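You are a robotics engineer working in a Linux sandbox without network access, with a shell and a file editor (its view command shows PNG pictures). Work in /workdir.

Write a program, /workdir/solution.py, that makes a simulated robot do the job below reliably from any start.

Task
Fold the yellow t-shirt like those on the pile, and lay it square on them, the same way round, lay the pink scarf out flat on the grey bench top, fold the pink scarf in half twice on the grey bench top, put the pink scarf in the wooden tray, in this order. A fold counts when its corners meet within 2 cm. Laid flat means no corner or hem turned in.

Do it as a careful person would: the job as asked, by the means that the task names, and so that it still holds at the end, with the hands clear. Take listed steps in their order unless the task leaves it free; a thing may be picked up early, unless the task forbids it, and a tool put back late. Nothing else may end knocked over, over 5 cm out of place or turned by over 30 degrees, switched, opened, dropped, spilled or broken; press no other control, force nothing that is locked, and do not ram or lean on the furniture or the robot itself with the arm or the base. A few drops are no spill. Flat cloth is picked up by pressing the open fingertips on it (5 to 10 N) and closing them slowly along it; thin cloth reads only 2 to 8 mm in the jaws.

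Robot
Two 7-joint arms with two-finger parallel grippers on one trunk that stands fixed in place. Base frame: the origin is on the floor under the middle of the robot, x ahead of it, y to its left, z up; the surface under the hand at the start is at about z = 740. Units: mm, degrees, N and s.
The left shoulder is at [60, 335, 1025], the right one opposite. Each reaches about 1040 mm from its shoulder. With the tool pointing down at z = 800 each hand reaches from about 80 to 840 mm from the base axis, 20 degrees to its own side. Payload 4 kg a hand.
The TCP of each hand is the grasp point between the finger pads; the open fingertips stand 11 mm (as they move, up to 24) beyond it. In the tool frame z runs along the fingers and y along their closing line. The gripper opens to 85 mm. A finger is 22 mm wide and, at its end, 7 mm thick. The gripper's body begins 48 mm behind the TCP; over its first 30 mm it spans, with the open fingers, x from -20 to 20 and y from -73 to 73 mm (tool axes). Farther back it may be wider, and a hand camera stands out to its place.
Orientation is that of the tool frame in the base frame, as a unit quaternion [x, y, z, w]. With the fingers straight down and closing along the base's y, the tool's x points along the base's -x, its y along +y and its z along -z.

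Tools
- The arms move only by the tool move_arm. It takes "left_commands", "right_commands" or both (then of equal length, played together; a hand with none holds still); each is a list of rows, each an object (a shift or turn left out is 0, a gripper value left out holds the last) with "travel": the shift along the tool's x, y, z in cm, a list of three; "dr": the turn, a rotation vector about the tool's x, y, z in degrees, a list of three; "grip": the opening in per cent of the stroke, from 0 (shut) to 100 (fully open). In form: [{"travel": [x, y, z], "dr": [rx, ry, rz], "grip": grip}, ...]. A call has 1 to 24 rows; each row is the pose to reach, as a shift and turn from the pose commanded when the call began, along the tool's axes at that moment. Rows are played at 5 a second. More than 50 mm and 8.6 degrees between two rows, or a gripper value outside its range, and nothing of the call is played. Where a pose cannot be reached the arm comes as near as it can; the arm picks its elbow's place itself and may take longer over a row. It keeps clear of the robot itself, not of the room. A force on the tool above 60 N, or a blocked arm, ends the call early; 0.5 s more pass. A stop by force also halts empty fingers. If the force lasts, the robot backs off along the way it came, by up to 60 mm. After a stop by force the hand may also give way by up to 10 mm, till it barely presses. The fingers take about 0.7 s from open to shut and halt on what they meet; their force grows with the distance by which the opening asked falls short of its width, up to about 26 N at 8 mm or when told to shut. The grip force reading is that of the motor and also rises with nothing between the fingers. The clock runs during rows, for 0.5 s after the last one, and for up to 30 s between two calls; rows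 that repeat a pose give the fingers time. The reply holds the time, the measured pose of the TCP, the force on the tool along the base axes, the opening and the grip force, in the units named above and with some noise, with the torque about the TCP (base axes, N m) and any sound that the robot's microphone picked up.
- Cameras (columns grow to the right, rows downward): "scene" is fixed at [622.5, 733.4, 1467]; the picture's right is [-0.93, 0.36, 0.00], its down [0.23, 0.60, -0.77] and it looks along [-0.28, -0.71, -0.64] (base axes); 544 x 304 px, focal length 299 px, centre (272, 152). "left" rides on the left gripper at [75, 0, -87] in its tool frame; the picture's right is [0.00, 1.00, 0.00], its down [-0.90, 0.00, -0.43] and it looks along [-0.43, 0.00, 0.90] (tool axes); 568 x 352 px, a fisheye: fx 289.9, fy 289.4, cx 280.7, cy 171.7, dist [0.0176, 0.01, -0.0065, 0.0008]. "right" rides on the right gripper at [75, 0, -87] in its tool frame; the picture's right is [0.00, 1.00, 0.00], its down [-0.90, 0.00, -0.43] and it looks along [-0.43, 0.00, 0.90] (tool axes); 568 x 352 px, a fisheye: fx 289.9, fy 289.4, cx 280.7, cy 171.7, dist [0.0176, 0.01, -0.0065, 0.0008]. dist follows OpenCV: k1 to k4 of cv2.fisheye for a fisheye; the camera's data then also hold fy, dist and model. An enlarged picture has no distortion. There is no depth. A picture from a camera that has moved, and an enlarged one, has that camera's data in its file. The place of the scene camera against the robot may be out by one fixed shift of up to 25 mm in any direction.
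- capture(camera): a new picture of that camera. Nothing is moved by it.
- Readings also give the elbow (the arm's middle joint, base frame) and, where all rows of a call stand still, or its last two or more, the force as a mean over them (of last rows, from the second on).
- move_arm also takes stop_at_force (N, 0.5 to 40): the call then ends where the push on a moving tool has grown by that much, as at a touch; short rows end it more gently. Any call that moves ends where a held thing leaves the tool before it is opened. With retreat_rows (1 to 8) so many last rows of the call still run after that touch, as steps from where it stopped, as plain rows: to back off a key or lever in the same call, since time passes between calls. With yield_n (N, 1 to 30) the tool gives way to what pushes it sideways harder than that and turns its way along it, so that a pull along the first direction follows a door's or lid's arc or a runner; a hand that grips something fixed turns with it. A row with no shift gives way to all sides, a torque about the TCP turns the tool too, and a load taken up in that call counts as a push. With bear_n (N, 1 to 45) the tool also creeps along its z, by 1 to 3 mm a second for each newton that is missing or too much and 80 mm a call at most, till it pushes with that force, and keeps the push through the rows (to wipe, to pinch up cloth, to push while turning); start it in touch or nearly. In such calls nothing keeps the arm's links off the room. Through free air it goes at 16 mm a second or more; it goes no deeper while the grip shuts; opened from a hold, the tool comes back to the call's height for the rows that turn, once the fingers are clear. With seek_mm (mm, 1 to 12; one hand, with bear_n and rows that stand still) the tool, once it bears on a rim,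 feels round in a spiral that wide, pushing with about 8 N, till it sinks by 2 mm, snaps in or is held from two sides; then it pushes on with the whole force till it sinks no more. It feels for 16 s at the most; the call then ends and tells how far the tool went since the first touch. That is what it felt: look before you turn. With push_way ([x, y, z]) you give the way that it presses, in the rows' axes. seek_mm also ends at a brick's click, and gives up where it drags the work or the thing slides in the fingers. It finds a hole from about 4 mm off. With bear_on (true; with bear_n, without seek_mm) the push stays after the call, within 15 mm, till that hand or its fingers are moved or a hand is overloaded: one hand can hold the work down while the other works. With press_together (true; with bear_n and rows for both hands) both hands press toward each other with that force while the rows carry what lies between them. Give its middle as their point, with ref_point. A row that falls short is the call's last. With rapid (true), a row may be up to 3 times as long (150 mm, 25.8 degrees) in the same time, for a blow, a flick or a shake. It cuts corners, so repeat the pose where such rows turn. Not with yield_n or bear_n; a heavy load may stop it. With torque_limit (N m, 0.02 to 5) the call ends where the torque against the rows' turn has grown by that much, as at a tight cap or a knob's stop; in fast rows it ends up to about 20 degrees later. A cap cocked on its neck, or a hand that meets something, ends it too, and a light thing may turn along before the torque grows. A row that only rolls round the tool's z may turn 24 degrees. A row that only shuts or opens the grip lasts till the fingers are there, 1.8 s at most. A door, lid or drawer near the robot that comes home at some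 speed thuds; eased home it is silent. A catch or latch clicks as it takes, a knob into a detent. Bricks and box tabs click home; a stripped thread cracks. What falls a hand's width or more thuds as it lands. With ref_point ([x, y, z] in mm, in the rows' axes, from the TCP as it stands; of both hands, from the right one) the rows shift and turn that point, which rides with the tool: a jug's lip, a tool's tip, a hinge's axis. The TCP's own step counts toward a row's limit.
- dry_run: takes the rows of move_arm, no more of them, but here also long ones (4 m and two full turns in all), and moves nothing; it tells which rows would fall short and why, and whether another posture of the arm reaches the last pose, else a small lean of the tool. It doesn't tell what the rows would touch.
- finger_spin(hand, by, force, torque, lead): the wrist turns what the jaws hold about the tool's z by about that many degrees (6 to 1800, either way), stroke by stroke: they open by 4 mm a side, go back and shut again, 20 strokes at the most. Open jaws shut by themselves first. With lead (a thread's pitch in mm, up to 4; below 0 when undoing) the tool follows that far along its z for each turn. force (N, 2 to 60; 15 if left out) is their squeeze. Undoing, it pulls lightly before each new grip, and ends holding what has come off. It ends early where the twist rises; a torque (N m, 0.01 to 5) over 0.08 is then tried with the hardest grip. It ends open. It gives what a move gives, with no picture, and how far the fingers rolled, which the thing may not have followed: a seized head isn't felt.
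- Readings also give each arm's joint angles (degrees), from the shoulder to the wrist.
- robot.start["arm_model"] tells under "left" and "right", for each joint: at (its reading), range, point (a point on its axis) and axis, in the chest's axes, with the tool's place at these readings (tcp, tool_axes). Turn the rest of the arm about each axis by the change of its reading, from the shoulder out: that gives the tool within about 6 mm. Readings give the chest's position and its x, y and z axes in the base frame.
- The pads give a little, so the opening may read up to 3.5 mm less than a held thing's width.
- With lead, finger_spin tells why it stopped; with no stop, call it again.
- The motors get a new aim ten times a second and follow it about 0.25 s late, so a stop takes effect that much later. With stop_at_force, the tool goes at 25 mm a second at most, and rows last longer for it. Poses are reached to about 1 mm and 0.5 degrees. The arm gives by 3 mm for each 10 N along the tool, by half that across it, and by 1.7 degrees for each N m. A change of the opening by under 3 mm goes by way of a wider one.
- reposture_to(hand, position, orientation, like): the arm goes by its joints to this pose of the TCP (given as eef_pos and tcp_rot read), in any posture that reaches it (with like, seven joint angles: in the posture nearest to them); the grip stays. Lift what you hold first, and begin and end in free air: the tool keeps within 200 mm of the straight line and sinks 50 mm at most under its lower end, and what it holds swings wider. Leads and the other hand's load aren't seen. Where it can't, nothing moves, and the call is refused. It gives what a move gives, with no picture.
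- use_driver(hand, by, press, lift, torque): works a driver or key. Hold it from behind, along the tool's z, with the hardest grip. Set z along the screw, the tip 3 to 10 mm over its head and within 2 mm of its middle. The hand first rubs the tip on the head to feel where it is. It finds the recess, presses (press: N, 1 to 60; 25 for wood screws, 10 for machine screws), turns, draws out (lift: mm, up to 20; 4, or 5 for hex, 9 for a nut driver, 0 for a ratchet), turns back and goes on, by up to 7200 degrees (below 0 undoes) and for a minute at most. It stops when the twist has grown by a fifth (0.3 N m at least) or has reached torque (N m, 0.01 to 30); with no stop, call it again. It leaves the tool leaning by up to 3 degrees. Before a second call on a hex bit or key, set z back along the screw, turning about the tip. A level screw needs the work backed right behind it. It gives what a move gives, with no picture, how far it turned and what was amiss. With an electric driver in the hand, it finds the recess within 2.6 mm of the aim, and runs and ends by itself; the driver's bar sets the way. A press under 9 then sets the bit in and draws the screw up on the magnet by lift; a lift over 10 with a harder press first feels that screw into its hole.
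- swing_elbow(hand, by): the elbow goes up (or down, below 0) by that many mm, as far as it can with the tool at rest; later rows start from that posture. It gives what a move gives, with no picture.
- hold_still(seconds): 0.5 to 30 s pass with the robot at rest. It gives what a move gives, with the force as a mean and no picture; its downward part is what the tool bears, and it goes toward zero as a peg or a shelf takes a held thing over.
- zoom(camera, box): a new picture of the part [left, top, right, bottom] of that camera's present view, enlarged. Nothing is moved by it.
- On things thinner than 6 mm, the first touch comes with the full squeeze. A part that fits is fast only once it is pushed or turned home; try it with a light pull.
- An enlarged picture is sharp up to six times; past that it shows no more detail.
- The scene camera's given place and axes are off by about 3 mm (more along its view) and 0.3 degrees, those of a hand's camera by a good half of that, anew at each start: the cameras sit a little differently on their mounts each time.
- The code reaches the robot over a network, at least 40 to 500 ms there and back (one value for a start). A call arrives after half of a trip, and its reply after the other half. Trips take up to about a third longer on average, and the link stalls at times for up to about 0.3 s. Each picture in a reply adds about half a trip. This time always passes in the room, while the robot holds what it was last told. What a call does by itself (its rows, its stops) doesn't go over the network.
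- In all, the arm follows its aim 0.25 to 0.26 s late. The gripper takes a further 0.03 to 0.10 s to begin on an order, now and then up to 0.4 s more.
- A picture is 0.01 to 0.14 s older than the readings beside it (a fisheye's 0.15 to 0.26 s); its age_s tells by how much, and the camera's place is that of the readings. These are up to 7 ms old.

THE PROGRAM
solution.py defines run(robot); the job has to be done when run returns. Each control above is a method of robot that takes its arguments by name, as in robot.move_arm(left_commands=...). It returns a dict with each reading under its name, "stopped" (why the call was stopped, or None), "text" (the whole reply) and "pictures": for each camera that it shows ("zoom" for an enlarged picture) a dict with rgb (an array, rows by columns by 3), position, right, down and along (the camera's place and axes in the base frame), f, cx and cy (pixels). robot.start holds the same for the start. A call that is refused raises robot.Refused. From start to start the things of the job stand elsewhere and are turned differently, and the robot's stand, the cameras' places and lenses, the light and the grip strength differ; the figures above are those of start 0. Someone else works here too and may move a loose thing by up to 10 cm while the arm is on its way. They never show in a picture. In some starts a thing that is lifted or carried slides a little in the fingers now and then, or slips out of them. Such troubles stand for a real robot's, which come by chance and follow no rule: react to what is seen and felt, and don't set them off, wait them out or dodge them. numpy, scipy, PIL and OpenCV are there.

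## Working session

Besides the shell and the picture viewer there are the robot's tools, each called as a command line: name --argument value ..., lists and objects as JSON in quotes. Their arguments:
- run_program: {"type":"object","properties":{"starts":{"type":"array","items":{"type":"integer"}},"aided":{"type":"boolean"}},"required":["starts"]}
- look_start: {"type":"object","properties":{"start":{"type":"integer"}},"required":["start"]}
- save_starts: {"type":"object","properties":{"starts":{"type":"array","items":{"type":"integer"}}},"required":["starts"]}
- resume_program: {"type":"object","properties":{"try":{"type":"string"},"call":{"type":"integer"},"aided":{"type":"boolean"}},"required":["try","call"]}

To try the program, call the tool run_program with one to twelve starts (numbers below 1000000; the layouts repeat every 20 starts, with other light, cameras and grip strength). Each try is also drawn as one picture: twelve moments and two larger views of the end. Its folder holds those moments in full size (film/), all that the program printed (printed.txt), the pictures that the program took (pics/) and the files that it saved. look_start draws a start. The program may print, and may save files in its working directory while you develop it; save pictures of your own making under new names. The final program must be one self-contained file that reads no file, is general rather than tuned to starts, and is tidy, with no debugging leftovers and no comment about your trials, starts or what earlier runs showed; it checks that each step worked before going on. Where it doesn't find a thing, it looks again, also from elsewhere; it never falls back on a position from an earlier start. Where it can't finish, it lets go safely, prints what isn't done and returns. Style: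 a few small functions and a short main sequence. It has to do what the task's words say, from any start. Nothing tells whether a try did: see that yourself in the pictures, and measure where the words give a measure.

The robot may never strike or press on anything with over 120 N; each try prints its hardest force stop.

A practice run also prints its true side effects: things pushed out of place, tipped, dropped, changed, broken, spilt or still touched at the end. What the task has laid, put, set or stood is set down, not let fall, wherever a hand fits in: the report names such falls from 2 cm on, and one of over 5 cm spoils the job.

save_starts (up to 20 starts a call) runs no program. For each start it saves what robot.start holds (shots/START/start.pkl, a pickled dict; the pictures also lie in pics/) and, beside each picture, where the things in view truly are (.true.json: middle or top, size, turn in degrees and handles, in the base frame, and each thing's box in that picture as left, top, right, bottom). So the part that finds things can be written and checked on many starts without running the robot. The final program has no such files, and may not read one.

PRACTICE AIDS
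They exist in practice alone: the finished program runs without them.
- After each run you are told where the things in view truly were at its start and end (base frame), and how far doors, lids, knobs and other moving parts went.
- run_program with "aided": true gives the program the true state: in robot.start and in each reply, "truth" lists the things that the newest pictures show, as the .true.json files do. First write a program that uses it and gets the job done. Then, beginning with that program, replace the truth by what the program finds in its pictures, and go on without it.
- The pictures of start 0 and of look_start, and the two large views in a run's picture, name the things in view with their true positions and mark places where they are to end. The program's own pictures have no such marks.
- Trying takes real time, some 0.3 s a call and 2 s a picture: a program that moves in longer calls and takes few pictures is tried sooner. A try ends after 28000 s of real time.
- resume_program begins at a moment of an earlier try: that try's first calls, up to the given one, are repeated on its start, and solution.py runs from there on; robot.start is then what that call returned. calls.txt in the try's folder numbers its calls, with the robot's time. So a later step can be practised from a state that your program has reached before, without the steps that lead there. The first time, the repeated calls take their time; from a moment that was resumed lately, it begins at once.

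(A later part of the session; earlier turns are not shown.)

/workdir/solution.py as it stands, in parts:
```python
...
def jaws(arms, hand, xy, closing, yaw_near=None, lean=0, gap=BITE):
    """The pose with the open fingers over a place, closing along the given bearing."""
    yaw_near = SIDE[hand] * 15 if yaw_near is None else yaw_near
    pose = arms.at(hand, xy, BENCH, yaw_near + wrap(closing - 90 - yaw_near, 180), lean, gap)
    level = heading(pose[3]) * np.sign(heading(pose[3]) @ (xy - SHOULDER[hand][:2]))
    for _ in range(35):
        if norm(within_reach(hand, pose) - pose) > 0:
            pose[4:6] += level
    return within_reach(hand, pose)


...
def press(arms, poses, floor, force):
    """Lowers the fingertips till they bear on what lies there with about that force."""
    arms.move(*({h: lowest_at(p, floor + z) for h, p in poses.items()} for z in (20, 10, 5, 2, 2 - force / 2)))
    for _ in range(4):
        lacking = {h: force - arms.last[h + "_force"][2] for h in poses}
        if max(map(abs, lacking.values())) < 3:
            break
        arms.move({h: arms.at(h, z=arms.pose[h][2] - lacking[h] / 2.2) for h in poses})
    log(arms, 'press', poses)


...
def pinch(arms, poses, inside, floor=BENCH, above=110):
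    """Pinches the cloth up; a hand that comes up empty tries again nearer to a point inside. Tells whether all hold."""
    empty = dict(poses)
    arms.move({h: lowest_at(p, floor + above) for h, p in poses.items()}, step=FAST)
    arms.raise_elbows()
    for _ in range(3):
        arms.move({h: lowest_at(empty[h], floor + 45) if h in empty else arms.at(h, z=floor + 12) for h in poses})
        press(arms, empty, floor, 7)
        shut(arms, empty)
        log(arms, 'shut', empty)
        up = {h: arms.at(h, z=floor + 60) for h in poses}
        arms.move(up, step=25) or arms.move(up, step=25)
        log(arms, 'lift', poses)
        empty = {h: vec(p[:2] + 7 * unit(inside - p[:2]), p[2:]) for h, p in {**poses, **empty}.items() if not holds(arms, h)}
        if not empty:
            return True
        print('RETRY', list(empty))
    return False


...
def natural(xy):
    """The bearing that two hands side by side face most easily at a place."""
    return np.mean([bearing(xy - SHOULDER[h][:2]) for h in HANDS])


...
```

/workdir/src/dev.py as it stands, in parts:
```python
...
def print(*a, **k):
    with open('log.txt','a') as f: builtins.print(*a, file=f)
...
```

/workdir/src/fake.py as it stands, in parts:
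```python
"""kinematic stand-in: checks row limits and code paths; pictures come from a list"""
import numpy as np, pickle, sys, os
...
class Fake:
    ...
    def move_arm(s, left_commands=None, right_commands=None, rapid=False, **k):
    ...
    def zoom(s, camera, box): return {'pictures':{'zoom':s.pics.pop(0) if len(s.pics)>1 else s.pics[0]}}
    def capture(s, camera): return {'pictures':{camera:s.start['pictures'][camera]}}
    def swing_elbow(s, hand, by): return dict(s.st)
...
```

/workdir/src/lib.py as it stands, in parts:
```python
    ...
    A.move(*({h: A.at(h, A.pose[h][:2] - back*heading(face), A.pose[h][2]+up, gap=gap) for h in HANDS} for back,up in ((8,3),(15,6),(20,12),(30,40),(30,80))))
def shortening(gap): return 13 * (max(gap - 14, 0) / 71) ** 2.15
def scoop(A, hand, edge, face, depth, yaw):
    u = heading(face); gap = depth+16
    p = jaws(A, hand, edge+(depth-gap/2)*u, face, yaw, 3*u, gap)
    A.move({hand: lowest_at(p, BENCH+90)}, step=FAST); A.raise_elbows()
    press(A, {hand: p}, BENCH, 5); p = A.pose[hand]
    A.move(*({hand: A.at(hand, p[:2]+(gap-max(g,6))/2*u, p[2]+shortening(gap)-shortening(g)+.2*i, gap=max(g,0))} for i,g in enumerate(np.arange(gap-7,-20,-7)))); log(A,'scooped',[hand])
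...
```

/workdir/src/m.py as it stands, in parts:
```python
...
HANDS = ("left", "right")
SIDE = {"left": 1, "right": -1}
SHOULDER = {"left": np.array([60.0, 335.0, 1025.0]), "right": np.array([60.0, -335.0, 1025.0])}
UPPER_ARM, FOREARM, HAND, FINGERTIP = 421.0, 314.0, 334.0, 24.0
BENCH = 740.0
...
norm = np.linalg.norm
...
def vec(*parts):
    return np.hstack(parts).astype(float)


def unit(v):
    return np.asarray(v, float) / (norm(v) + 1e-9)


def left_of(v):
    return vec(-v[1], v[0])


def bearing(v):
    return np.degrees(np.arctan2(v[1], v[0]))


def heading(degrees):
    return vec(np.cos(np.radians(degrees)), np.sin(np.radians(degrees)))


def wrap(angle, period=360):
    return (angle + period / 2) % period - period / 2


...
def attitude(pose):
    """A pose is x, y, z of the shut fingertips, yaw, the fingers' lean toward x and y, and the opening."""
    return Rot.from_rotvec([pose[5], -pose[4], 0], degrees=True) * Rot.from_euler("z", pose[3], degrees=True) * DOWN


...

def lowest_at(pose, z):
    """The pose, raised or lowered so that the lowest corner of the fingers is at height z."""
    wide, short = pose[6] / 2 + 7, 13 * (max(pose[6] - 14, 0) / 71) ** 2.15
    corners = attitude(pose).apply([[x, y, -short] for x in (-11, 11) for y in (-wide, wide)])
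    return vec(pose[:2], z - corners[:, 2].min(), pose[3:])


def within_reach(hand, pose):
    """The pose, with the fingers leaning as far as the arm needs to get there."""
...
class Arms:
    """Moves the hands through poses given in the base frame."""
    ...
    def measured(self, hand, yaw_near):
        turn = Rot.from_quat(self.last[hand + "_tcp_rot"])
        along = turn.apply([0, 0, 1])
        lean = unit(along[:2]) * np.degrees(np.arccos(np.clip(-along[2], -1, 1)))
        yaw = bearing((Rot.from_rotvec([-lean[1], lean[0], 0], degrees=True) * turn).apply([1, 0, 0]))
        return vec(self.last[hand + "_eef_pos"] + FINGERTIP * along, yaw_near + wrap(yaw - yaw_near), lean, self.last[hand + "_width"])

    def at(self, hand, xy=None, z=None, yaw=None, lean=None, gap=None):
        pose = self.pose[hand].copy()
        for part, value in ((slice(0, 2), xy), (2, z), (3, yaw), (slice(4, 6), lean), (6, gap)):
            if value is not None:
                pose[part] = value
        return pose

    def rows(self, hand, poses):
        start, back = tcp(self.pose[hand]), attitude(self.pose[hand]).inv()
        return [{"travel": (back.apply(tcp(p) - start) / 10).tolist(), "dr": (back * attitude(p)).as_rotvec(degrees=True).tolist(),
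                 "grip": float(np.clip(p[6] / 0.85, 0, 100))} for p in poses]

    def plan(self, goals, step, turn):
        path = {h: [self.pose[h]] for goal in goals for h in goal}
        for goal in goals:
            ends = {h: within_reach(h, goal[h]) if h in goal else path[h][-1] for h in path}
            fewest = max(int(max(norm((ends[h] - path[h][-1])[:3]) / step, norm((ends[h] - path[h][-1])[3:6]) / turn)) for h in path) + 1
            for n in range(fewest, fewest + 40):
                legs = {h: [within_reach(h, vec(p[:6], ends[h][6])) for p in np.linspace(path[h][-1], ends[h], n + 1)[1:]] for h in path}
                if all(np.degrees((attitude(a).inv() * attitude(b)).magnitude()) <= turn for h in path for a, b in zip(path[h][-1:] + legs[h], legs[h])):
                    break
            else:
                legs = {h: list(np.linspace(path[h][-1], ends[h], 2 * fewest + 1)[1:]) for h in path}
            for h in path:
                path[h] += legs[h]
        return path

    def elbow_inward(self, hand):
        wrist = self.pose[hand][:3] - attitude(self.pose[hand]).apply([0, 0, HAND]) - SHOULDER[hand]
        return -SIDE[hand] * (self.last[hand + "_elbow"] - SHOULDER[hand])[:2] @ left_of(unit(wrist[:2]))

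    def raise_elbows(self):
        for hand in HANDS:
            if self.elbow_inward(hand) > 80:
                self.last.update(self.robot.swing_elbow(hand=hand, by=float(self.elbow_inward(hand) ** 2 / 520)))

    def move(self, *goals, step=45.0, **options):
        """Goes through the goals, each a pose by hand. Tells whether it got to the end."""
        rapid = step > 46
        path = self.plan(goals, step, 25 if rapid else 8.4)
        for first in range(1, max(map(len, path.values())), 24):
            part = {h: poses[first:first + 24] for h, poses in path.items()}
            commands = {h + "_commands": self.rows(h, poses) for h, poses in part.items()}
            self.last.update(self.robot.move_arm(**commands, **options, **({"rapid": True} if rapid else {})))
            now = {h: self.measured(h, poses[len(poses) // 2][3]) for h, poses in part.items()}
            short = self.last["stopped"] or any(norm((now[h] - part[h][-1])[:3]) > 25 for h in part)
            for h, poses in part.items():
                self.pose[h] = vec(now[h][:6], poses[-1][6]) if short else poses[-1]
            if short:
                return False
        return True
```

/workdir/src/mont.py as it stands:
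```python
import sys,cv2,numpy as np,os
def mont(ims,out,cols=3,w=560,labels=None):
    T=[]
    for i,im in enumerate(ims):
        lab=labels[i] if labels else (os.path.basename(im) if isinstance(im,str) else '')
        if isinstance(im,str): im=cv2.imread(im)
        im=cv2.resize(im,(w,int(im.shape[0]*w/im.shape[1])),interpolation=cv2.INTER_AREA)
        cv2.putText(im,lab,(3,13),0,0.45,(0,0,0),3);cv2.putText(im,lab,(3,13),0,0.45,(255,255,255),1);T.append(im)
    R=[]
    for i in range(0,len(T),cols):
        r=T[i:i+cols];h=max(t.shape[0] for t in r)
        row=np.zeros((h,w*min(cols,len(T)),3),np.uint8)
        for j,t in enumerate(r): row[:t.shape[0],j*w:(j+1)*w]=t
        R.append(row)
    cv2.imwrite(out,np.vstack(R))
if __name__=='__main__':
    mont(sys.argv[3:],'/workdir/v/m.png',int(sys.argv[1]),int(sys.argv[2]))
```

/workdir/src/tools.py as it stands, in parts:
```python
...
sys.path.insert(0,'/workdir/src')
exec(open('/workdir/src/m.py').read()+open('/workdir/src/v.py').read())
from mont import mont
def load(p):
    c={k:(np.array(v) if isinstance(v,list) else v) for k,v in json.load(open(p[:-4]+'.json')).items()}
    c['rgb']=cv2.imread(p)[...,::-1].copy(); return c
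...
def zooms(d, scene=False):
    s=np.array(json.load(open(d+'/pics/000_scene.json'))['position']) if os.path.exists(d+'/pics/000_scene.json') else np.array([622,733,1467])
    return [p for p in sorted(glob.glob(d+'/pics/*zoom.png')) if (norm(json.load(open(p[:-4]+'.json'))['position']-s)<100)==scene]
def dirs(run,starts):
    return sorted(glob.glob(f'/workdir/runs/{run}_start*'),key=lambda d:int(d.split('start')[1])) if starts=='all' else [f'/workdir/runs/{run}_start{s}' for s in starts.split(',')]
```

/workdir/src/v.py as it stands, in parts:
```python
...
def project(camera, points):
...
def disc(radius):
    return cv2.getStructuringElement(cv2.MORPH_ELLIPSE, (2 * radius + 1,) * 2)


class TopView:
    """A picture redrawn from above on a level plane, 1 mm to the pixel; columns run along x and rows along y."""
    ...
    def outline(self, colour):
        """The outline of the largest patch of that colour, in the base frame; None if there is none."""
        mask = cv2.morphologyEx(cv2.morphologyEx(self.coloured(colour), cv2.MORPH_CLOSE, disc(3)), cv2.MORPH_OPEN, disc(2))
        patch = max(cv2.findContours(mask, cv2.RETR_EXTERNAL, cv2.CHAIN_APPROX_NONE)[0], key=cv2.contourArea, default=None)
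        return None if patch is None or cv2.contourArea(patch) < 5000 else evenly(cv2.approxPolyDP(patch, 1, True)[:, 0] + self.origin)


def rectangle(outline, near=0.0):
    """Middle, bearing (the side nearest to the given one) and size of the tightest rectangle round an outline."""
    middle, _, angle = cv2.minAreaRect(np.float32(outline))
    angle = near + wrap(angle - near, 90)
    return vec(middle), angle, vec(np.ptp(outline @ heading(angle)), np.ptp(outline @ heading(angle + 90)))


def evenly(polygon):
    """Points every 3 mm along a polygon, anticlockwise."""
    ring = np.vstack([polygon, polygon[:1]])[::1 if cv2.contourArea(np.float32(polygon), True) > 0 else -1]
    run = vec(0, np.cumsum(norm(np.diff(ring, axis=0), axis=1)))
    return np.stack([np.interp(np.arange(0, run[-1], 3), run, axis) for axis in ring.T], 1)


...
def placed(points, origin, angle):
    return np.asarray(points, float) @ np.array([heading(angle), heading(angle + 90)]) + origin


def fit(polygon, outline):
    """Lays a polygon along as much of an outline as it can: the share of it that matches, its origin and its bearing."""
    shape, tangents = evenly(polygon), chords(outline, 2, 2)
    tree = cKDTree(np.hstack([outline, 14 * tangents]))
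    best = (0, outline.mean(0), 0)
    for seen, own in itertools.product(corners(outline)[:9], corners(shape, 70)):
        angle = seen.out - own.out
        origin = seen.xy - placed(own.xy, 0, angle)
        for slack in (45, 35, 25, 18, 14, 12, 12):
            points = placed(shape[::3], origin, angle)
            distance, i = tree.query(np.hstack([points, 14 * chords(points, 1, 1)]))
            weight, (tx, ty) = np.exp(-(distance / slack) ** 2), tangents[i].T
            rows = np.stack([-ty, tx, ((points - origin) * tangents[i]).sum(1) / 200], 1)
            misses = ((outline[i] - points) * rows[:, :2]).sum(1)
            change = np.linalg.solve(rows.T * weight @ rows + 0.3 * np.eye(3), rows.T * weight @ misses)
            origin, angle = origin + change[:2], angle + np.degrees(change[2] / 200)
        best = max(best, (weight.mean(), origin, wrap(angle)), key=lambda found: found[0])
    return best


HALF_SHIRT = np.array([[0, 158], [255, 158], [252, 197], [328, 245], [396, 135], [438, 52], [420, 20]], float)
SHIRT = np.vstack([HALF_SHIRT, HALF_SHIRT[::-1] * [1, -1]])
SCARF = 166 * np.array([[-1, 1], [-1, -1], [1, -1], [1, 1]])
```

```bash
cd /workdir; mkdir -p old && cp -r src old/ && python3 - <<'E'
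s=open('src/m.py').read()
i=s.index('    def plan(self')
s=s[:i]+'''    def plan(self, goals, step, turn):
        """The goals, cut into steps that are short enough for a row each."""
        path = {h: [self.pose[h]] for goal in goals for h in goal}
        for goal in goals:
            ends = {h: within_reach(h, goal[h]) if h in goal else path[h][-1] for h in path}
            fewest = max(int(max(norm((ends[h] - path[h][-1])[:3]) / step, norm((ends[h] - path[h][-1])[3:6]) / turn)) for h in path) + 1
            for n in range(fewest, fewest + 40):
                legs = {h: [within_reach(h, vec(p[:6], ends[h][6])) for p in np.linspace(path[h][-1], ends[h], n + 1)[1:]] for h in path}
                if all(np.degrees((attitude(a).inv() * attitude(b)).magnitude()) <= turn for h in path for a, b in zip(path[h][-1:] + legs[h], legs[h])):
                    break
            else:
                legs = {h: list(np.linspace(path[h][-1], ends[h], 2 * fewest + 1)[1:]) for h in path}
            for h in path:
                path[h] += legs[h]
        return [dict(zip(path, poses)) for poses in zip(*path.values())][1:]

    def elbow_inward(self, hand):
        wrist = self.pose[hand][:3] - attitude(self.pose[hand]).apply([0, 0, HAND]) - SHOULDER[hand]
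        return -SIDE[hand] * (self.last[hand + "_elbow"] - SHOULDER[hand])[:2] @ left_of(unit(wrist[:2]))

    def raise_elbows(self, beyond=80):
        for hand in HANDS:
            if self.elbow_inward(hand) > beyond:
                self.last.update(self.robot.swing_elbow(hand=hand, by=float(self.elbow_inward(hand) ** 2 / 520)))

    def move(self, *goals, step=45.0, hitches=2, **options):
        """Goes through the goals, each a pose by hand, passing over a few steps that fall short. Tells whether it got to the end."""
        rapid = step > 46
        steps = self.plan(goals, step, 25 if rapid else 8.4)
        for first in range(0, len(steps), 24):
            part = steps[first:first + 24]
            commands = {h + "_commands": self.rows(h, [poses[h] for poses in part]) for h in part[0]}
            self.last.update(self.robot.move_arm(**commands, **options, **({"rapid": True} if rapid else {})))
            if self.last["stopped"] or "out of reach" in self.last["text"]:
                break
            self.pose.update(part[-1])
        else:
            return True
        self.pose.update({h: vec(self.measured(h, pose[3])[:6], part[-1][h][6]) for h, pose in part[len(part) // 2].items()})
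        if self.last["stopped"] or not hitches:
            return False
        self.raise_elbows(60)
        reached = first + np.argmin([sum(norm((pose - self.pose[h])[:6]) for h, pose in poses.items()) for poses in part])
        return self.move(*(steps[reached + 2:] or steps[-1:]), step=step, hitches=hitches - 1, **options)
'''
open('src/m.py','w').write(s)
s=open('src/v.py').read()
s=s.replace('''

def rectangle(outline''','''
    def shows_all(self, outline):
        inner = cv2.erode(np.uint8(self.seen), disc(5), borderValue=0)
        return inner[tuple(np.int32(outline - self.origin).T[::-1])].all()

    def white_within(self, outline):
        """The area of white print inside an outline."""
        inner = cv2.erode(cv2.fillPoly(np.zeros(self.seen.shape, np.uint8), [np.int32(outline - self.origin)], 1), disc(8))
        return np.count_nonzero(inner & (self.saturation < 0.65 * np.median(self.saturation[inner > 0])))


def rectangle(outline''')
s=s.replace('''def evenly(polygon)''','''def folded_shirt(outline):
    """The rectangle round a folded shirt, with its bearing toward the neck: the end that fills it least."""
    middle, angle, size = rectangle(outline)
    angle += 90 * (size[1] > size[0])
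    end = np.linspace([max(size), -0.8 * min(size)], [max(size), 0.8 * min(size)], 30) / 2
    return rectangle(outline, max(wrap(angle), wrap(angle + 180), key=lambda way: misses(outline, placed(end, middle, way)).mean()))


def misses(outline, points):
    return cKDTree(outline).query(points)[0]


def evenly(polygon)''').replace('''            misses = ((outline[i] - points) * rows[:, :2]).sum(1)
            change = np.linalg.solve(rows.T * weight @ rows + 0.3 * np.eye(3), rows.T * weight @ misses)''','''            errors = ((outline[i] - points) * rows[:, :2]).sum(1)
            change = np.linalg.solve(rows.T * weight @ rows + 0.3 * np.eye(3), rows.T * weight @ errors)''')
open('src/v.py','w').write(s)
E
python3 - <<'E'
exec(open('/workdir/src/tools.py').read())
BODY=evenly(SHIRT); BODY=BODY[(abs(BODY[:,1])<130)|((BODY[:,0]>30)&(BODY[:,0]<230))]
for d in dirs('010','all'):
    P=zooms(d); c=load(P[0]); V=TopView(c,c['position'][1],781); o=V.outline('teal'); m,a,size=folded_shirt(o)
    end = np.linspace([max(size), -0.8 * min(size)], [max(size), 0.8 * min(size)], 30) / 2
    print(d[-7:], np.round(m),round(a),np.round(size),[round(misses(o,placed(end,m,w)).mean(),1) for w in (a,a+180)],V.shows_all(o),end=' | ')
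    for p in P[3:]:
        c=load(p); V=TopView(c,c['position'][1]); o=V.outline('yellow'); sc,org,ang=fit(SHIRT,o); print(V.white_within(o), round(misses(o,placed(BODY,org,ang)).max()), int(V.shows_all(o)),end='; ')
    print()
for p in zooms('/workdir/runs/012_start11')[1:]:
    c=load(p); V=TopView(c,c['position'][1]); print(folded_shirt(V.outline('yellow')))
E
```

```text
_start0 [ 360. -613.] 10 [219. 177.] [np.float64(7.3), np.float64(1.7)] True | 0 204 1; 2089 165 1; 2165 100 1; 
_start1 [ 364. -577.] -3 [218. 178.] [np.float64(6.8), np.float64(2.0)] True | 0 207 1; 1784 160 1; 1845 134 1; 
_start2 [ 366. -698.] 3 [216. 175.] [np.float64(7.2), np.float64(1.6)] True | 1929 63 0; 2045 15 1; 2049 18 1; 
_start3 [ 371. -612.] -1 [218. 177.] [np.float64(7.4), np.float64(1.7)] True | 0 199 1; 2076 153 1; 2086 18 1; 
_start4 [ 361. -587.] -6 [217. 177.] [np.float64(6.6), np.float64(2.0)] True | 0 196 1; 1893 174 1; 2041 128 1; 
_start5 [ 373. -613.] -14 [217. 177.] [np.float64(7.1), np.float64(1.9)] True | 0 199 1; 2272 161 1; 2286 68 1; 
_start6 [ 365. -584.] 12 [219. 178.] [np.float64(6.7), np.float64(1.6)] True | 0 205 1; 2063 136 1; 2086 72 1; 
_start7 [ 377. -576.] 11 [219. 179.] [np.float64(6.9), np.float64(2.1)] True | 0 218 1; 773 256 1; 0 286 1; 
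_start8 [ 369. -266.] -10 [217. 177.] [np.float64(6.6), np.float64(1.9)] True | 298 139 1; 2193 14 1; 2181 16 1; 
_start9 [ 382. -553.] -2 [217. 178.] [np.float64(6.4), np.float64(1.9)] True | 0 178 1; 2117 38 1; 2108 28 1; 
start10 [ 350. -574.] -4 [215. 176.] [np.float64(6.7), np.float64(1.5)] True | 0 237 1; 
start11 [ 370. -615.] 12 [219. 177.] [np.float64(7.5), np.float64(1.9)] True | 0 128 1; 2048 11 1; 2053 19 1; 
(array([ 494.46435547, -122.49850464]), np.float64(-22.34673309326172), array([446.22061033, 173.19514554]))
(array([ 366.69454956, -616.1685791 ]), np.float64(13.991154670715332), array([238.99399135, 214.18616323]))
```

```bash
cd /workdir; cat > src/h.py <<'E'


# ---------------------------------------------------------------- handling cloth

FAST = 110.0


class Mishap(Exception):
    """A step did not work and has to be begun again."""


def check(good, otherwise):
    if not good:
        raise Mishap(otherwise)


def other(hand):
    return HANDS[hand == "left"]


def holds(arms, hand):
    return arms.pose[hand][6] == 0 and arms.last[hand + "_width"] > 0.8


def look(arms, xy, height, hand=None, z=BENCH + 3):
    """Looks down on a place with one hand's camera; the other hand, if it is empty, moves out of the picture."""
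    hand = hand or HANDS[int(xy[1] < 0)]
    goal, idle = {hand: arms.at(hand, (np.clip(xy[0] - 60, 400, 650), xy[1]), BENCH + height, 0, (15, 0), 85)}, other(hand)
    if not holds(arms, idle):
        goal[idle] = arms.at(idle, (450, SIDE[idle] * np.clip(SIDE[idle] * xy[1] + 420, 120, 480)), 1040, 0, 0, 85)
    arms.move({h: arms.at(h, z=max(arms.pose[h][2], BENCH + 130)) for h in goal}, goal, goal, step=FAST)
    return TopView(arms.robot.zoom(camera=hand, box=[130, 0, 430, 260])["pictures"]["zoom"], xy[1], z)


def find(arms, colour, xy, height, **options):
    """The outline of the thing of that colour, and the view of it. Looks again from elsewhere till it shows whole."""
    elsewhere = [(560, 0), (560, -450), (560, 450)]
    while True:
        view = look(arms, xy, height, **options)
        outline = view.outline(colour)
        if outline is not None and not view.shows_all(outline):
            view = look(arms, outline.mean(0), min(height + 120, 560), **options)
            outline = view.outline(colour)
        if outline is not None:
            return outline, view
        check(elsewhere, f"nothing {colour} is to be seen")
        xy, height = elsewhere.pop(0), 540


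def jaws(arms, hand, xy, closing, yaw_near=None, lean=0, gap=45):
    """The pose with the open fingers over a place, closing along the given bearing."""
    yaw_near = SIDE[hand] * 15 if yaw_near is None else yaw_near
    pose = arms.at(hand, xy, BENCH, yaw_near + wrap(closing - 90 - yaw_near, 180), lean, gap)
    level = heading(pose[3]) * np.sign(heading(pose[3]) @ (xy - SHOULDER[hand][:2]))
    for _ in range(35):
        if norm(within_reach(hand, pose) - pose) > 0:
            pose[4:6] += level
    return within_reach(hand, pose)


def press(arms, poses, floor, force):
    """Lowers the fingertips till they bear on what lies there with about that force."""
    arms.move(*({h: lowest_at(p, floor + z) for h, p in poses.items()} for z in (20, 10, 5, 2, 2 - force / 2)))
    for _ in range(4):
        lacking = {h: force - arms.last[h + "_force"][2] for h in poses}
        if max(map(abs, lacking.values())) < 3:
            break
        arms.move({h: arms.at(h, z=arms.pose[h][2] - lacking[h] / 2.2) for h in poses})


def shut(arms, hands):
    """Shuts the jaws along the cloth; two hands come together by the length that they gather from between them."""
    between = heading(facing(arms) + 90)
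    shift = {h: vec(-SIDE[h] * (len(hands) - 1) * 0.4 * arms.pose[h][6] * abs(heading(arms.pose[h][3] + 90) @ between) * between,
                    shortening(arms.pose[h][6])) for h in hands}
    arms.move(*({h: vec(arms.pose[h][:3] + min(part, 1) * shift[h] + [0, 0, part], arms.pose[h][3:6], 0) for h in hands}
                for part in np.linspace(0.3, 2.1, 7)))


def pinch(arms, poses, inside, floor=BENCH, above=110):
    """Pinches the cloth up; a hand that comes up empty tries again nearer to a point inside."""
    empty = dict(poses)
    arms.move({h: lowest_at(p, floor + above) for h, p in poses.items()}, step=FAST)
    arms.raise_elbows()
    for _ in range(3):
        check(arms.move({h: lowest_at(empty[h], floor + 45) if h in empty else arms.at(h, z=floor + 12) for h in poses}), "the cloth is out of reach")
        press(arms, empty, floor, 7)
        shut(arms, empty)
        up = {h: arms.at(h, z=floor + 60) for h in poses}
        if not arms.move(up, step=25):
            arms.move(up, step=25)
        empty = {h: vec(p[:2] + 7 * unit(inside - p[:2]), p[2:]) for h, p in {**poses, **empty}.items() if not holds(arms, h)}
        if not empty:
            return
    raise Mishap("the cloth cannot be pinched up")


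def carry(arms, *goals, step=45.0):
    """Moves, and checks that the shut hands still hold the cloth."""
    arrived = arms.move(*goals, step=step)
    check(all(holds(arms, h) for h in HANDS if arms.pose[h][6] == 0), "the cloth slipped out of the fingers")
    check(arrived, "the arms could not carry the cloth all the way")


def let_go(arms, away, hands=HANDS, gap=30):
    """Opens the jaws a little while they draw off the cloth along a bearing."""
    arms.move(*({h: arms.at(h, arms.pose[h][:2] + off * heading(away), arms.pose[h][2] + up, gap=gap) for h in hands}
                for off, up in ((0.27 * gap, 3), (gap / 2, 6), (0.67 * gap, 12), (gap, 40), (gap, 80))))


def set_down(arms, place):
    """Lowers whatever the hands hold on to the free part of the bench and lets go of it."""
    holding = [h for h in HANDS if holds(arms, h)]
    for hand in set(HANDS) - set(holding):
        arms.move({hand: arms.at(hand, gap=60)}, {hand: arms.at(hand, z=max(arms.pose[hand][2], 1000), gap=60)},
                  {hand: arms.at(hand, (450, place[1] + SIDE[hand] * 400), 1040, 0, 0, 60)})
    if holding:
        arms.move({h: arms.at(h, z=BENCH + 400) for h in holding})
        for ahead, height in ((-80, 480), (120, 15)):
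            arms.move(abreast(arms, place, 0, ahead, height) if len(holding) == 2 else
                      {h: arms.at(h, place + [ahead, 0], BENCH + height, 0, 0) for h in holding})
        let_go(arms, 0, holding, 60)


def natural(xy):
    """The bearing that two hands side by side face most easily at a place."""
    return np.mean([bearing(xy - SHOULDER[h][:2]) for h in HANDS])


def span(arms):
    return norm((arms.pose["left"] - arms.pose["right"])[:2])


def facing(arms):
    return wrap(bearing(arms.pose["left"] - arms.pose["right"]) - 90)


def abreast(arms, origin, face, ahead, height, width=None, lean=0):
    """Both hands side by side, facing and leaning along a bearing, so far ahead of a point and so high above the bench."""
    half, turn = (width or span(arms)) / 2 * heading(face + 90), wrap(face - facing(arms))
    return {h: arms.at(h, origin + ahead * heading(face) + SIDE[h] * half, BENCH + height, arms.pose[h][3] + turn, lean * heading(face))
            for h in HANDS}


def raised(arms, height, width=None):
    return abreast(arms, (arms.pose["left"] + arms.pose["right"])[:2] / 2, facing(arms), 0, height, width)


def stretch(arms, most):
    """Draws the hands apart till the cloth between them is taut, and gives their distance."""
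    arms.move(raised(arms, arms.pose["left"][2] - BENCH, most), step=8, stop_at_force=1.5)
    return span(arms)
E
cat > src/shirt.py <<'E'


# ---------------------------------------------------------------- the t-shirt

HALF_SHIRT = np.array([[0, 158], [255, 158], [252, 197], [328, 245], [396, 135], [438, 52], [420, 20]], float)
SHIRT = np.vstack([HALF_SHIRT, HALF_SHIRT[::-1] * [1, -1]])
HEMS, CUFFS = SHIRT[[0, -1]], SHIRT[[3, -4]]
BODY = np.array([(x, y) for x, y in evenly(SHIRT) if abs(y) < 130 or 30 < x < 230])
PILE_TOP = 781.0


def jaws_at_tip(arms, hand, tip, depth):
    return jaws(arms, hand, tip.xy - depth * heading(tip.out), tip.out)


def tips_at(outline, points):
    """The corners of an outline that lie at two points, the left one first; None unless both show, side by side."""
    tips = [min(corners(outline), key=lambda tip: norm(tip.xy - point)) for point in points]
    if max(norm(tip.xy - point) for tip, point in zip(tips, points)) < 36 and abs(unit(tips[0].xy - tips[1].xy)[1]) > 0.25:
        return sorted(tips, key=lambda tip: -tip.xy[1])


def drape(arms, place, way, height, width, most):
    """Stretches the shirt between the hands and draws it out over the bench, away from the robot (way 1) or toward it (-1)."""
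    start = abreast(arms, place, 0, 0, height, width)
    carry(arms, raised(arms, 170), {h: vec(p[:3], np.clip(p[3], -60, 60), p[4:]) for h, p in start.items()})
    width = stretch(arms, most) - 6
    path = ((-160, height), (-160, height - 60), (90, 115), (235, 45), (260, 6)) if way > 0 else ((280, height), (260, height - 60), (0, 120), (-195, 40), (-220, 5))
    carry(arms, *(abreast(arms, place, 0, ahead, z, width) for ahead, z in path))
    let_go(arms, 90 - 90 * way, gap=45)


def unfurl(arms, place, outline, tip):
    """Draws the shirt out into a strip by one tip, takes its far end with the other hand and spreads it."""
    def right(x, y, height):
        return {"right": arms.at("right", place + [x, y], BENCH + height, 0, 0)}

    arms.move({"left": arms.at("left", (450, place[1] + 480), 1100, 0, 0)}, step=FAST)
    pinch(arms, {"right": jaws_at_tip(arms, "right", tip, 15)}, outline.mean(0), above=170)
    carry(arms, {"right": arms.at("right", z=BENCH + 330)}, right(30, 100, 520), right(30, -100, 240), right(60, -300, 80))
    outline, _ = find(arms, "yellow", place + [30, 100], 380, hand="left", whole=False)
    end = max(corners(outline), key=lambda corner: norm(corner.xy - arms.pose["right"][:2]))
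    pinch(arms, {"left": jaws_at_tip(arms, "left", end, 15)}, outline.mean(0))
    drape(arms, place, 1, 410, span(arms) - 20, 540)


def spread_shirt(arms, place, xy):
    """Lays the shirt flat, print up and neck away from the robot; gives the middle of its hem and its bearing."""
    height = 400
    for _ in range(9):
        outline, view = find(arms, "yellow", xy, height)
        share, origin, angle = fit(SHIRT, outline)
        flat = misses(outline, placed(BODY, origin, angle)).max() < 30 and abs(angle) < 30
        if flat and view.white_within(outline) > 600:
            return origin, angle
        hems, cuffs = (share > 0.38 and tips_at(outline, placed(pair, origin, angle)) for pair in (HEMS, CUFFS))
        if flat or not (hems or cuffs):
            unfurl(arms, place, outline, (hems or corners(outline))[0])
        else:
            pinch(arms, {h: jaws_at_tip(arms, h, tip, 20) for h, tip in zip(HANDS, hems or cuffs)}, outline.mean(0))
            drape(arms, place, *((-1, 465, 255, 330) if hems else (1, 400, 420, 520)))
        xy, height = place, 540
    raise Mishap("the t-shirt does not lie flat")


def fold_sides(arms, place, origin, angle):
    """Hangs the shirt from one fold line and lays it down forth and back, so that both sides end underneath."""
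    side = 1 if place[1] < 0 else -1
    line = placed([[15, 90 * side], [400, 90 * side]], origin, angle)
    pinch(arms, {h: jaws(arms, h, xy, angle + 90) for h, xy in zip(HANDS[::side], line)}, line.mean(0))
    width, centre, face = span(arms) + 3, place - [45, 0], 65 * side
    carry(arms, raised(arms, 120), abreast(arms, centre, face, 100, 335, width))
    arms.raise_elbows()
    carry(arms, *(abreast(arms, centre, face, ahead, z, width) for ahead, z in SIDE_PATH), step=30)
    let_go(arms, face)


def over_pile(arms, pile, ahead, height, width):
    """Both hands over the pile, drawn toward the left shoulder where the left arm would not reach so far."""
    middle, neck, _ = pile
    poses = abreast(arms, middle, neck, ahead, height, width)
    poses["left"][4:6] = 25 * heading(neck - 90)
    out = poses["left"][:3] - SHOULDER["left"]
    return {h: vec(p[:2] - max(norm(out) - 1035, 0) * unit(out[:2]), p[2:]) for h, p in poses.items()}


def lay_on_pile(arms, strip, pile):
    """Hangs the strip from its middle and lays it on the pile, the hem half under the neck half."""
    middle, neck, size = folded_shirt(strip)
    check(400 < size[0] < 480 and 150 < size[1] < 225, "the sides of the t-shirt are not folded in")
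    along, across = placed(strip - middle, 0, -neck).T
    crease = size[0] / 2 - 230
    edges = across[abs(along - crease) < 20]
    left, right = placed([[crease, edges.max() - 27], [crease, edges.min() + 16]], middle, neck)
    pinch(arms, {"left": jaws(arms, "left", left, neck, neck - 90, 25 * heading(neck - 90)), "right": jaws(arms, "right", right, neck, neck - 90)}, middle, BENCH + 2)
    width, pile = span(arms), (pile[0] + 5 * heading(pile[1] - 90), *pile[1:])
    carry(arms, {h: arms.at(h, z=BENCH + 270) for h in HANDS}, over_pile(arms, pile, 125, 290, width))
    path = [over_pile(arms, pile, ahead, z, width) for ahead, z in ((120, 228), (65, 213), (-65, 85), (-100, 55))]
    carry(arms, *path[:-1], {h: lowest_at(within_reach(h, p), PILE_TOP + 12) for h, p in path[-1].items()}, step=30)
    let_go(arms, pile[1] + 180)
E
cat > src/main.py <<'E'


# ---------------------------------------------------------------- the job

def survey(arms, colour):
    """The outline of a thing, from the first pictures if they show it."""
    seen = [TopView(arms.robot.start["pictures"][h], 0, BENCH + 25, 900).outline(colour) for h in HANDS]
    seen = [outline for outline in seen if outline is not None]
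    return max(seen, key=lambda outline: cv2.contourArea(np.float32(outline))) if seen else find(arms, colour, (560, 0), 540)[0]
E
python3 - <<'E'
s=open('/workdir/src/m.py').read()
s=s.replace('''def lowest_at(pose, z):''','''def shortening(gap):
    """How far the fingertips draw back as they open."""
    return 13 * (max(gap - 14, 0) / 71) ** 2.15


def lowest_at(pose, z):''').replace('''    wide, short = pose[6] / 2 + 7, 13 * (max(pose[6] - 14, 0) / 71) ** 2.15
    corners = attitude(pose).apply([[x, y, -short] for''','''    wide = pose[6] / 2 + 7
    corners = attitude(pose).apply([[x, y, -shortening(pose[6])] for''')
open('/workdir/src/m.py','w').write(s)
s=open('/workdir/src/v.py').read(); s=s[:s.index('\n\nHALF_SHIRT')]; open('/workdir/src/v.py','w').write(s)
s=open('/workdir/src/h.py').read().replace('def find(arms, colour, xy, height, **options)','def find(arms, colour, xy, height, whole=True, **options)').replace('if outline is not None and not view.shows_all','if whole and outline is not None and not view.shows_all'); open('/workdir/src/h.py','w').write(s)
s=open('/workdir/src/tools.py').read().replace("open('/workdir/src/v.py').read())","open('/workdir/src/v.py').read()+open('/workdir/src/shirt.py').read())\nSCARF = 166 * np.array([[-1, 1], [-1, -1], [1, -1], [1, 1]])"); open('/workdir/src/tools.py','w').write(s)
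E
cat > src/dev.py <<'E'


import pickle, os, json, glob, builtins, time, sys, traceback
T0 = time.time()
START = int(os.getcwd().split('start')[1].split('_')[0]) if 'start' in os.getcwd() else 0
def print(*a, **k):
    with open('log.txt','a') as f: builtins.print(*a, file=f)
def log(A, n, hands=HANDS, joints=False):
    L = A.last
    M = {h: A.measured(h, A.pose[h][3]) for h in hands}
    print('%-9s %.0f/%.1f'%(n, time.time()-T0, L['clock']), *[f"| {h[0]} {np.round(M[h][:6]).astype(int).tolist()} e{norm((M[h]-A.pose[h])[:3]):.0f} " + (f"q{np.round(L[h+'_joint angles']).astype(int).tolist()} ez{L[h+'_elbow'][2]:.0f}" if joints else f"F{np.round(L[h+'_force']).astype(int).tolist()} w{L[h+'_width']} el{A.elbow_inward(h):.0f} q{L[h+'_joint angles'][6]:.0f}") for h in hands])
TRUTH = {}
class Spy:
    def __init__(s, r): s.r = r; s.start = r.start; s.Refused = r.Refused; s.n = 0
    def __getattr__(s, name):
        def call(**k):
            r = getattr(s.r, name)(**k); s.n += 1
            if name in ('move_arm','swing_elbow'):
                extra=[l[:170] for l in r['text'].split('\n') if not l.startswith(('left_','right_','clock','chest','stops so')) and 'joints allow' not in l and 'as much as was asked' not in l and l.strip()]
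                if extra: print('   !', s.n, *extra)
            elif name in ('zoom','capture'):
                print('   pic', s.n, name, k.get('camera'))
                for t in r.get('truth',[]):
                    d = {k: t.get(k) for k in (('own_corners','neck','lies_open','top_z') if 'top_z' in t else ('centre','yaw') if 'tilt' in t else ()) if k in t}
                    if d and TRUTH.get(t['name']) != d: print('   truth', t['name'].replace('folded ','')[:4], str(d).replace('.0,',',').replace('.0]',']').replace("'",''))
                    if d: TRUTH[t['name']] = d
            return r
        return call
def side(A, p, half=45):
    if 'scene' not in A.robot.start.setdefault('pictures',{}): A.robot.start['pictures']['scene'] = A.robot.capture(camera='scene')['pictures']['scene']
    u,v = project(A.robot.start['pictures']['scene'], p); u=np.clip(u,half*1.6,543-half*1.6); v=np.clip(v,half,303-half)
    A.robot.zoom(camera='scene', box=[int(u-half*1.6),int(v-half),int(u+half*1.6),int(v+half)])
def own(): return np.array(TRUTH['pink scarf']['own_corners'], float)
def _wrap(name):
    f = globals()[name]
    def g(A, *a, **k):
        try: return f(A, *a, **k)
        finally: log(A, name, list(a[0]) if name in ('press','shut','pinch','carry') else HANDS)
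    globals()[name] = g
for _n in ('shut','pinch','carry','stretch','let_go'): _wrap(_n)
def _show(name, fmt):
    f = globals()[name]
    def g(*a, **k):
        r = f(*a, **k); print(name, fmt(r, *a)); return r
    globals()[name] = g
R0 = lambda x: str(np.round(x).astype(int).tolist()).replace(' ','')
_show('fit', lambda r,*a: '%.2f %s %d'%(r[0],R0(r[1]),r[2]))
_show('folded_shirt', lambda r,*a: ' '.join(map(R0,r)))
E
cat > src/e23.py <<'E'
K = [0,1,2,3,4,5,6,7,8,9,10,16].index(START%20)
SIDE_PATH = [((-70,165),(-213,90),(-100,105),(0,70),(50,30),(70,6)),
             ((-60,160),(-215,40),(-170,75),(-70,85),(30,75),(100,40),(130,6)),
             ((-70,175),(-185,150),(-80,165),(0,110),(55,40),(75,6))][K%3]
def run(robot):
    robot = Spy(robot); A = Arms(robot); print(time.ctime(), 'variant', K%3)
    heap, pile, scarf = (survey(A, c) for c in ('yellow','teal','pink'))
    place = vec(540, np.clip(0, pile[:,1].max()+210, scarf[:,1].min()-260))
    try:
        fold_sides(A, place, *spread_shirt(A, place, heap.mean(0)))
        pile = folded_shirt(find(A, 'teal', pile.mean(0), 440, z=PILE_TOP)[0])
        lay_on_pile(A, find(A, 'yellow', place-[40,0], 500)[0], pile)
        m, a, size = folded_shirt(find(A, 'yellow', pile[0], 440, z=PILE_TOP+14)[0]); print('>> off', R0(placed(m-pile[0],0,-pile[1])), round(a-pile[1]), R0(size))
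        p = jaws(A, 'right', m, a, a-90, gap=85)
        A.move({'right': lowest_at(p, 900)}, step=FAST); press(A, {'right': p}, PILE_TOP+8, 3); log(A, 'pressed')
        A.move({'right': A.at('right', pile[0], yaw=p[3]+pile[1]-a)}, step=8); log(A, 'nudged')
        m, a, size = folded_shirt(find(A, 'yellow', pile[0], 440, z=PILE_TOP+14)[0]); print('>> off', R0(placed(m-pile[0],0,-pile[1])), round(a-pile[1]), R0(size))
    except Mishap as e: print('MISHAP', e)
_f = find
def find(A, *a, **k):
    check(A.last['clock'] < 190, 'time'); return _f(A, *a, **k)
E
cat > b.sh <<'E'
#!/bin/bash
cd /workdir; cat src/m.py src/v.py src/h.py src/shirt.py src/scarf.py src/main.py ${1:+src/dev.py} "${@/#/src/}" > solution.py; python3 -m pyflakes solution.py 2>/dev/null | grep -v "imported but\|redefinition"; python3 -c "import ast;ast.parse(open('solution.py').read())"
E
touch src/scarf.py; ./b.sh e23.py
cat > /tmp/t2.py <<'E'
exec(open('/workdir/src/tools.py').read())
from fake import Fake
os.chdir('/tmp/start2'); os.system('rm -f log.txt')
R='/workdir/runs/'; a=zooms(R+'010_start0'); b=zooms(R+'010_start11'); c=zooms(R+'012_start11')
pics=[load(p) for p in (a[1],a[2],a[3],b[3],b[4],b[0],c[1],c[2])]
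exec(open("/workdir/solution.py").read())
run(Fake(0,pics))
E
python3 /tmp/t2.py; cut -c1-170 /tmp/start2/log.txt
```

```text
Tue Dec 22 21:01:30 2026 variant 2
   pic 2 zoom right
fit 0.14 [357,-798] 59
shut      3/10.4 | r [663, -669, 741, -7, 0, 0] e0 F[0, 0, 7] w3.0 el36 q145
pinch     3/11.7 | r [663, -669, 800, -7, 0, 0] e0 F[0, 0, 7] w3.0 el36 q145
carry     3/20.5 | r [600, -409, 820, 0, 0, 0] e0 F[0, 0, 7] w3.0 el-7 q145
   pic 12 zoom left
shut      3/28.6 | l [509, 6, 741, 33, 0, 0] e0 F[0, 0, 7] w3.0 el-67 q147
pinch     3/29.9 | l [509, 6, 800, 33, 0, 0] e0 F[0, 0, 7] w3.0 el-67 q147
carry     3/32.4 | l [540, 94, 1150, 21, 2, -1] e0 F[0, 0, 7] w3.0 el-51 q147 | r [540, -311, 1150, -12, 0, 0] e0 F[0, 0, 7] w3.0 el-28 q145
stretch   3/34.9 | l [540, 161, 1150, 21, 0, 0] e0 F[0, 0, 7] w3.0 el-39 q147 | r [540, -379, 1150, -12, 0, 0] e0 F[0, 0, 7] w3.0 el-12 q145
carry     3/39.6 | l [800, 158, 746, 21, 8, -2] e0 F[0, 0, 7] w3.0 el-27 q147 | r [800, -376, 746, -12, 5, 0] e0 F[0, 0, 7] w3.0 el-16 q145
let_go    3/41.3 | l [845, 158, 826, 21, 18, -4] e0 F[0, 0, 7] w45.0 el-25 q147 | r [845, -376, 826, -12, 14, -1] e0 F[0, 0, 7] w45.0 el-16 q145
   pic 23 zoom right
fit 0.50 [972,6] -146
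shut      3/50.4 | l [586, -5, 741, 51, 0, 0] e0 F[0, 0, 7] w3.0 el-61 q147 | r [820, -347, 743, 31, 10, 6] e0 F[0, 0, 7] w3.0 el-14 q145
pinch     3/51.7 | l [586, -5, 800, 51, 0, 0] e0 F[0, 0, 7] w3.0 el-61 q147 | r [820, -347, 800, 31, 10, 6] e0 F[0, 0, 7] w3.0 el-14 q145
carry     3/54.8 | l [540, 101, 1140, 17, 1, 0] e0 F[0, 0, 7] w3.0 el-50 q147 | r [540, -319, 1140, -4, 0, 0] e0 F[0, 0, 7] w3.0 el-26 q145
stretch   3/56.9 | l [540, 151, 1140, 17, 0, 0] e0 F[0, 0, 7] w3.0 el-41 q147 | r [540, -369, 1140, -4, 0, 0] e0 F[0, 0, 7] w3.0 el-14 q145
carry     3/61.6 | l [800, 148, 746, 17, 9, -2] e0 F[0, 0, 7] w3.0 el-28 q147 | r [800, -366, 746, -4, 5, 0] e0 F[0, 0, 7] w3.0 el-18 q145
let_go    3/63.3 | l [845, 148, 826, 17, 17, -4] e0 F[0, 0, 7] w45.0 el-27 q147 | r [845, -366, 826, -4, 14, -1] e0 F[0, 0, 7] w45.0 el-18 q145
   pic 34 zoom right
fit 0.57 [533,-117] 0
shut      3/72.2 | l [550, 11, 741, 43, 0, 0] e0 F[0, 0, 7] w3.0 el-62 q147 | r [553, -245, 741, -46, 0, 0] e0 F[0, 0, 7] w3.0 el-43 q145
pinch     3/73.5 | l [550, 11, 800, 43, 0, 0] e0 F[0, 0, 7] w3.0 el-62 q147 | r [553, -245, 800, -46, 0, 0] e0 F[0, 0, 7] w3.0 el-43 q145
carry     3/76.2 | l [540, 19, 1205, 43, 10, -7] e0 F[0, 0, 7] w3.0 el-62 q147 | r [540, -236, 1205, -46, 6, 1] e0 F[0, 0, 7] w3.0 el-45 q145
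stretch   3/77.9 | l [540, 56, 1205, 43, 10, -6] e0 F[0, 0, 7] w3.0 el-57 q147 | r [540, -274, 1205, -46, 6, 1] e0 F[0, 0, 7] w3.0 el-37 q145
carry     3/83.4 | l [320, 53, 745, 43, 0, 0] e0 F[0, 0, 7] w3.0 el-82 q147 | r [320, -271, 745, -46, 0, 0] e0 F[0, 0, 7] w3.0 el-49 q145
let_go    3/85.1 | l [275, 53, 825, 43, 0, 0] e0 F[0, 0, 7] w45.0 el-89 q147 | r [275, -271, 825, -46, -1, 0] e0 F[0, 0, 7] w45.0 el-54 q145
   pic 45 zoom right
fit 0.67 [284,-125] 1
shut      3/93.8 | l [296, -34, 741, 2, 0, 0] e0 F[0, 0, 7] w3.0 el-94 q147 | r [681, -23, 741, 2, 0, 0] e0 F[0, 0, 7] w3.0 el-71 q145
pinch     3/95.1 | l [296, -34, 800, 2, 0, 0] e0 F[0, 0, 7] w3.0 el-94 q147 | r [681, -23, 800, 2, 0, 0] e0 F[0, 0, 7] w3.0 el-71 q145
carry     3/97.4 | l [361, 64, 1075, -25, 0, 0] e0 F[0, 0, 7] w3.0 el-75 q147 | r [713, -100, 1075, -25, 14, 5] e0 F[0, 0, 7] w3.0 el-60 q145
carry     3/103.8 | l [351, 41, 746, -25, 0, 0] e0 F[0, 0, 7] w3.0 el-80 q147 | r [703, -123, 746, -25, 0, 0] e0 F[0, 0, 7] w3.0 el-57 q145
let_go    3/105.5 | l [364, 68, 826, -25, 0, 0] e0 F[0, 0, 7] w30.0 el-74 q147 | r [715, -96, 826, -25, 0, 0] e0 F[0, 0, 7] w30.0 el-60 q145
   pic 56 zoom right
folded_shirt [370,-615] 12 [219,177]
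   pic 58 zoom right
folded_shirt [494,-122] -22 [446,173]
shut      4/116.7 | l [508, -72, 747, -112, -10, -23] e0 F[0, 0, 7] w3.0 el-55 q147 | r [461, -185, 743, -112, 0, 0] e0 F[0, 0, 7] w3.0 el-61 q145
pinch     4/118.0 | l [508, -72, 802, -112, -10, -23] e0 F[0, 0, 7] w3.0 el-55 q147 | r [461, -185, 802, -112, 0, 0] e0 F[0, 0, 7] w3.0 el-61 q145
carry     4/121.9 | l [481, -535, 1030, -78, 19, -53] e0 F[0, 0, 7] w3.0 el-98 q147 | r [506, -655, 1030, -78, 0, 0] e0 F[0, 0, 7] w3.0 el49 q145
carry     4/125.4 | l [260, -581, 800, -78, 9, -41] e0 F[0, 0, 7] w3.0 el-109 q147 | r [285, -701, 793, -78, 0, 0] e0 F[0, 0, 7] w3.0 el86 q145
let_go    4/127.1 | l [231, -587, 880, -78, 9, -42] e0 F[0, 0, 7] w30.0 el-110 q147 | r [256, -707, 873, -78, 0, 0] e0 F[0, 0, 7] w30.0 el91 q145
   pic 68 zoom right
folded_shirt [374,-616] 14 [216,193]
>> off [4,-2] 2 [216,193]
pressed   4/136.8 | l [450, 120, 1040, 0, 0, 0] e0 F[0, 0, 7] w85.0 el-55 q147 | r [374, -616, 784, -76, 0, 0] e0 F[0, 0, 7] w85.0 el60 q145
nudged    4/137.7 | l [450, 120, 1040, 0, 0, 0] e0 F[0, 0, 7] w85.0 el-55 q147 | r [370, -615, 784, -78, 0, 0] e0 F[0, 0, 7] w85.0 el60 q145
   pic 77 zoom right
folded_shirt [374,-616] 14 [216,193]
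>> off [4,-2] 2 [216,193]
```

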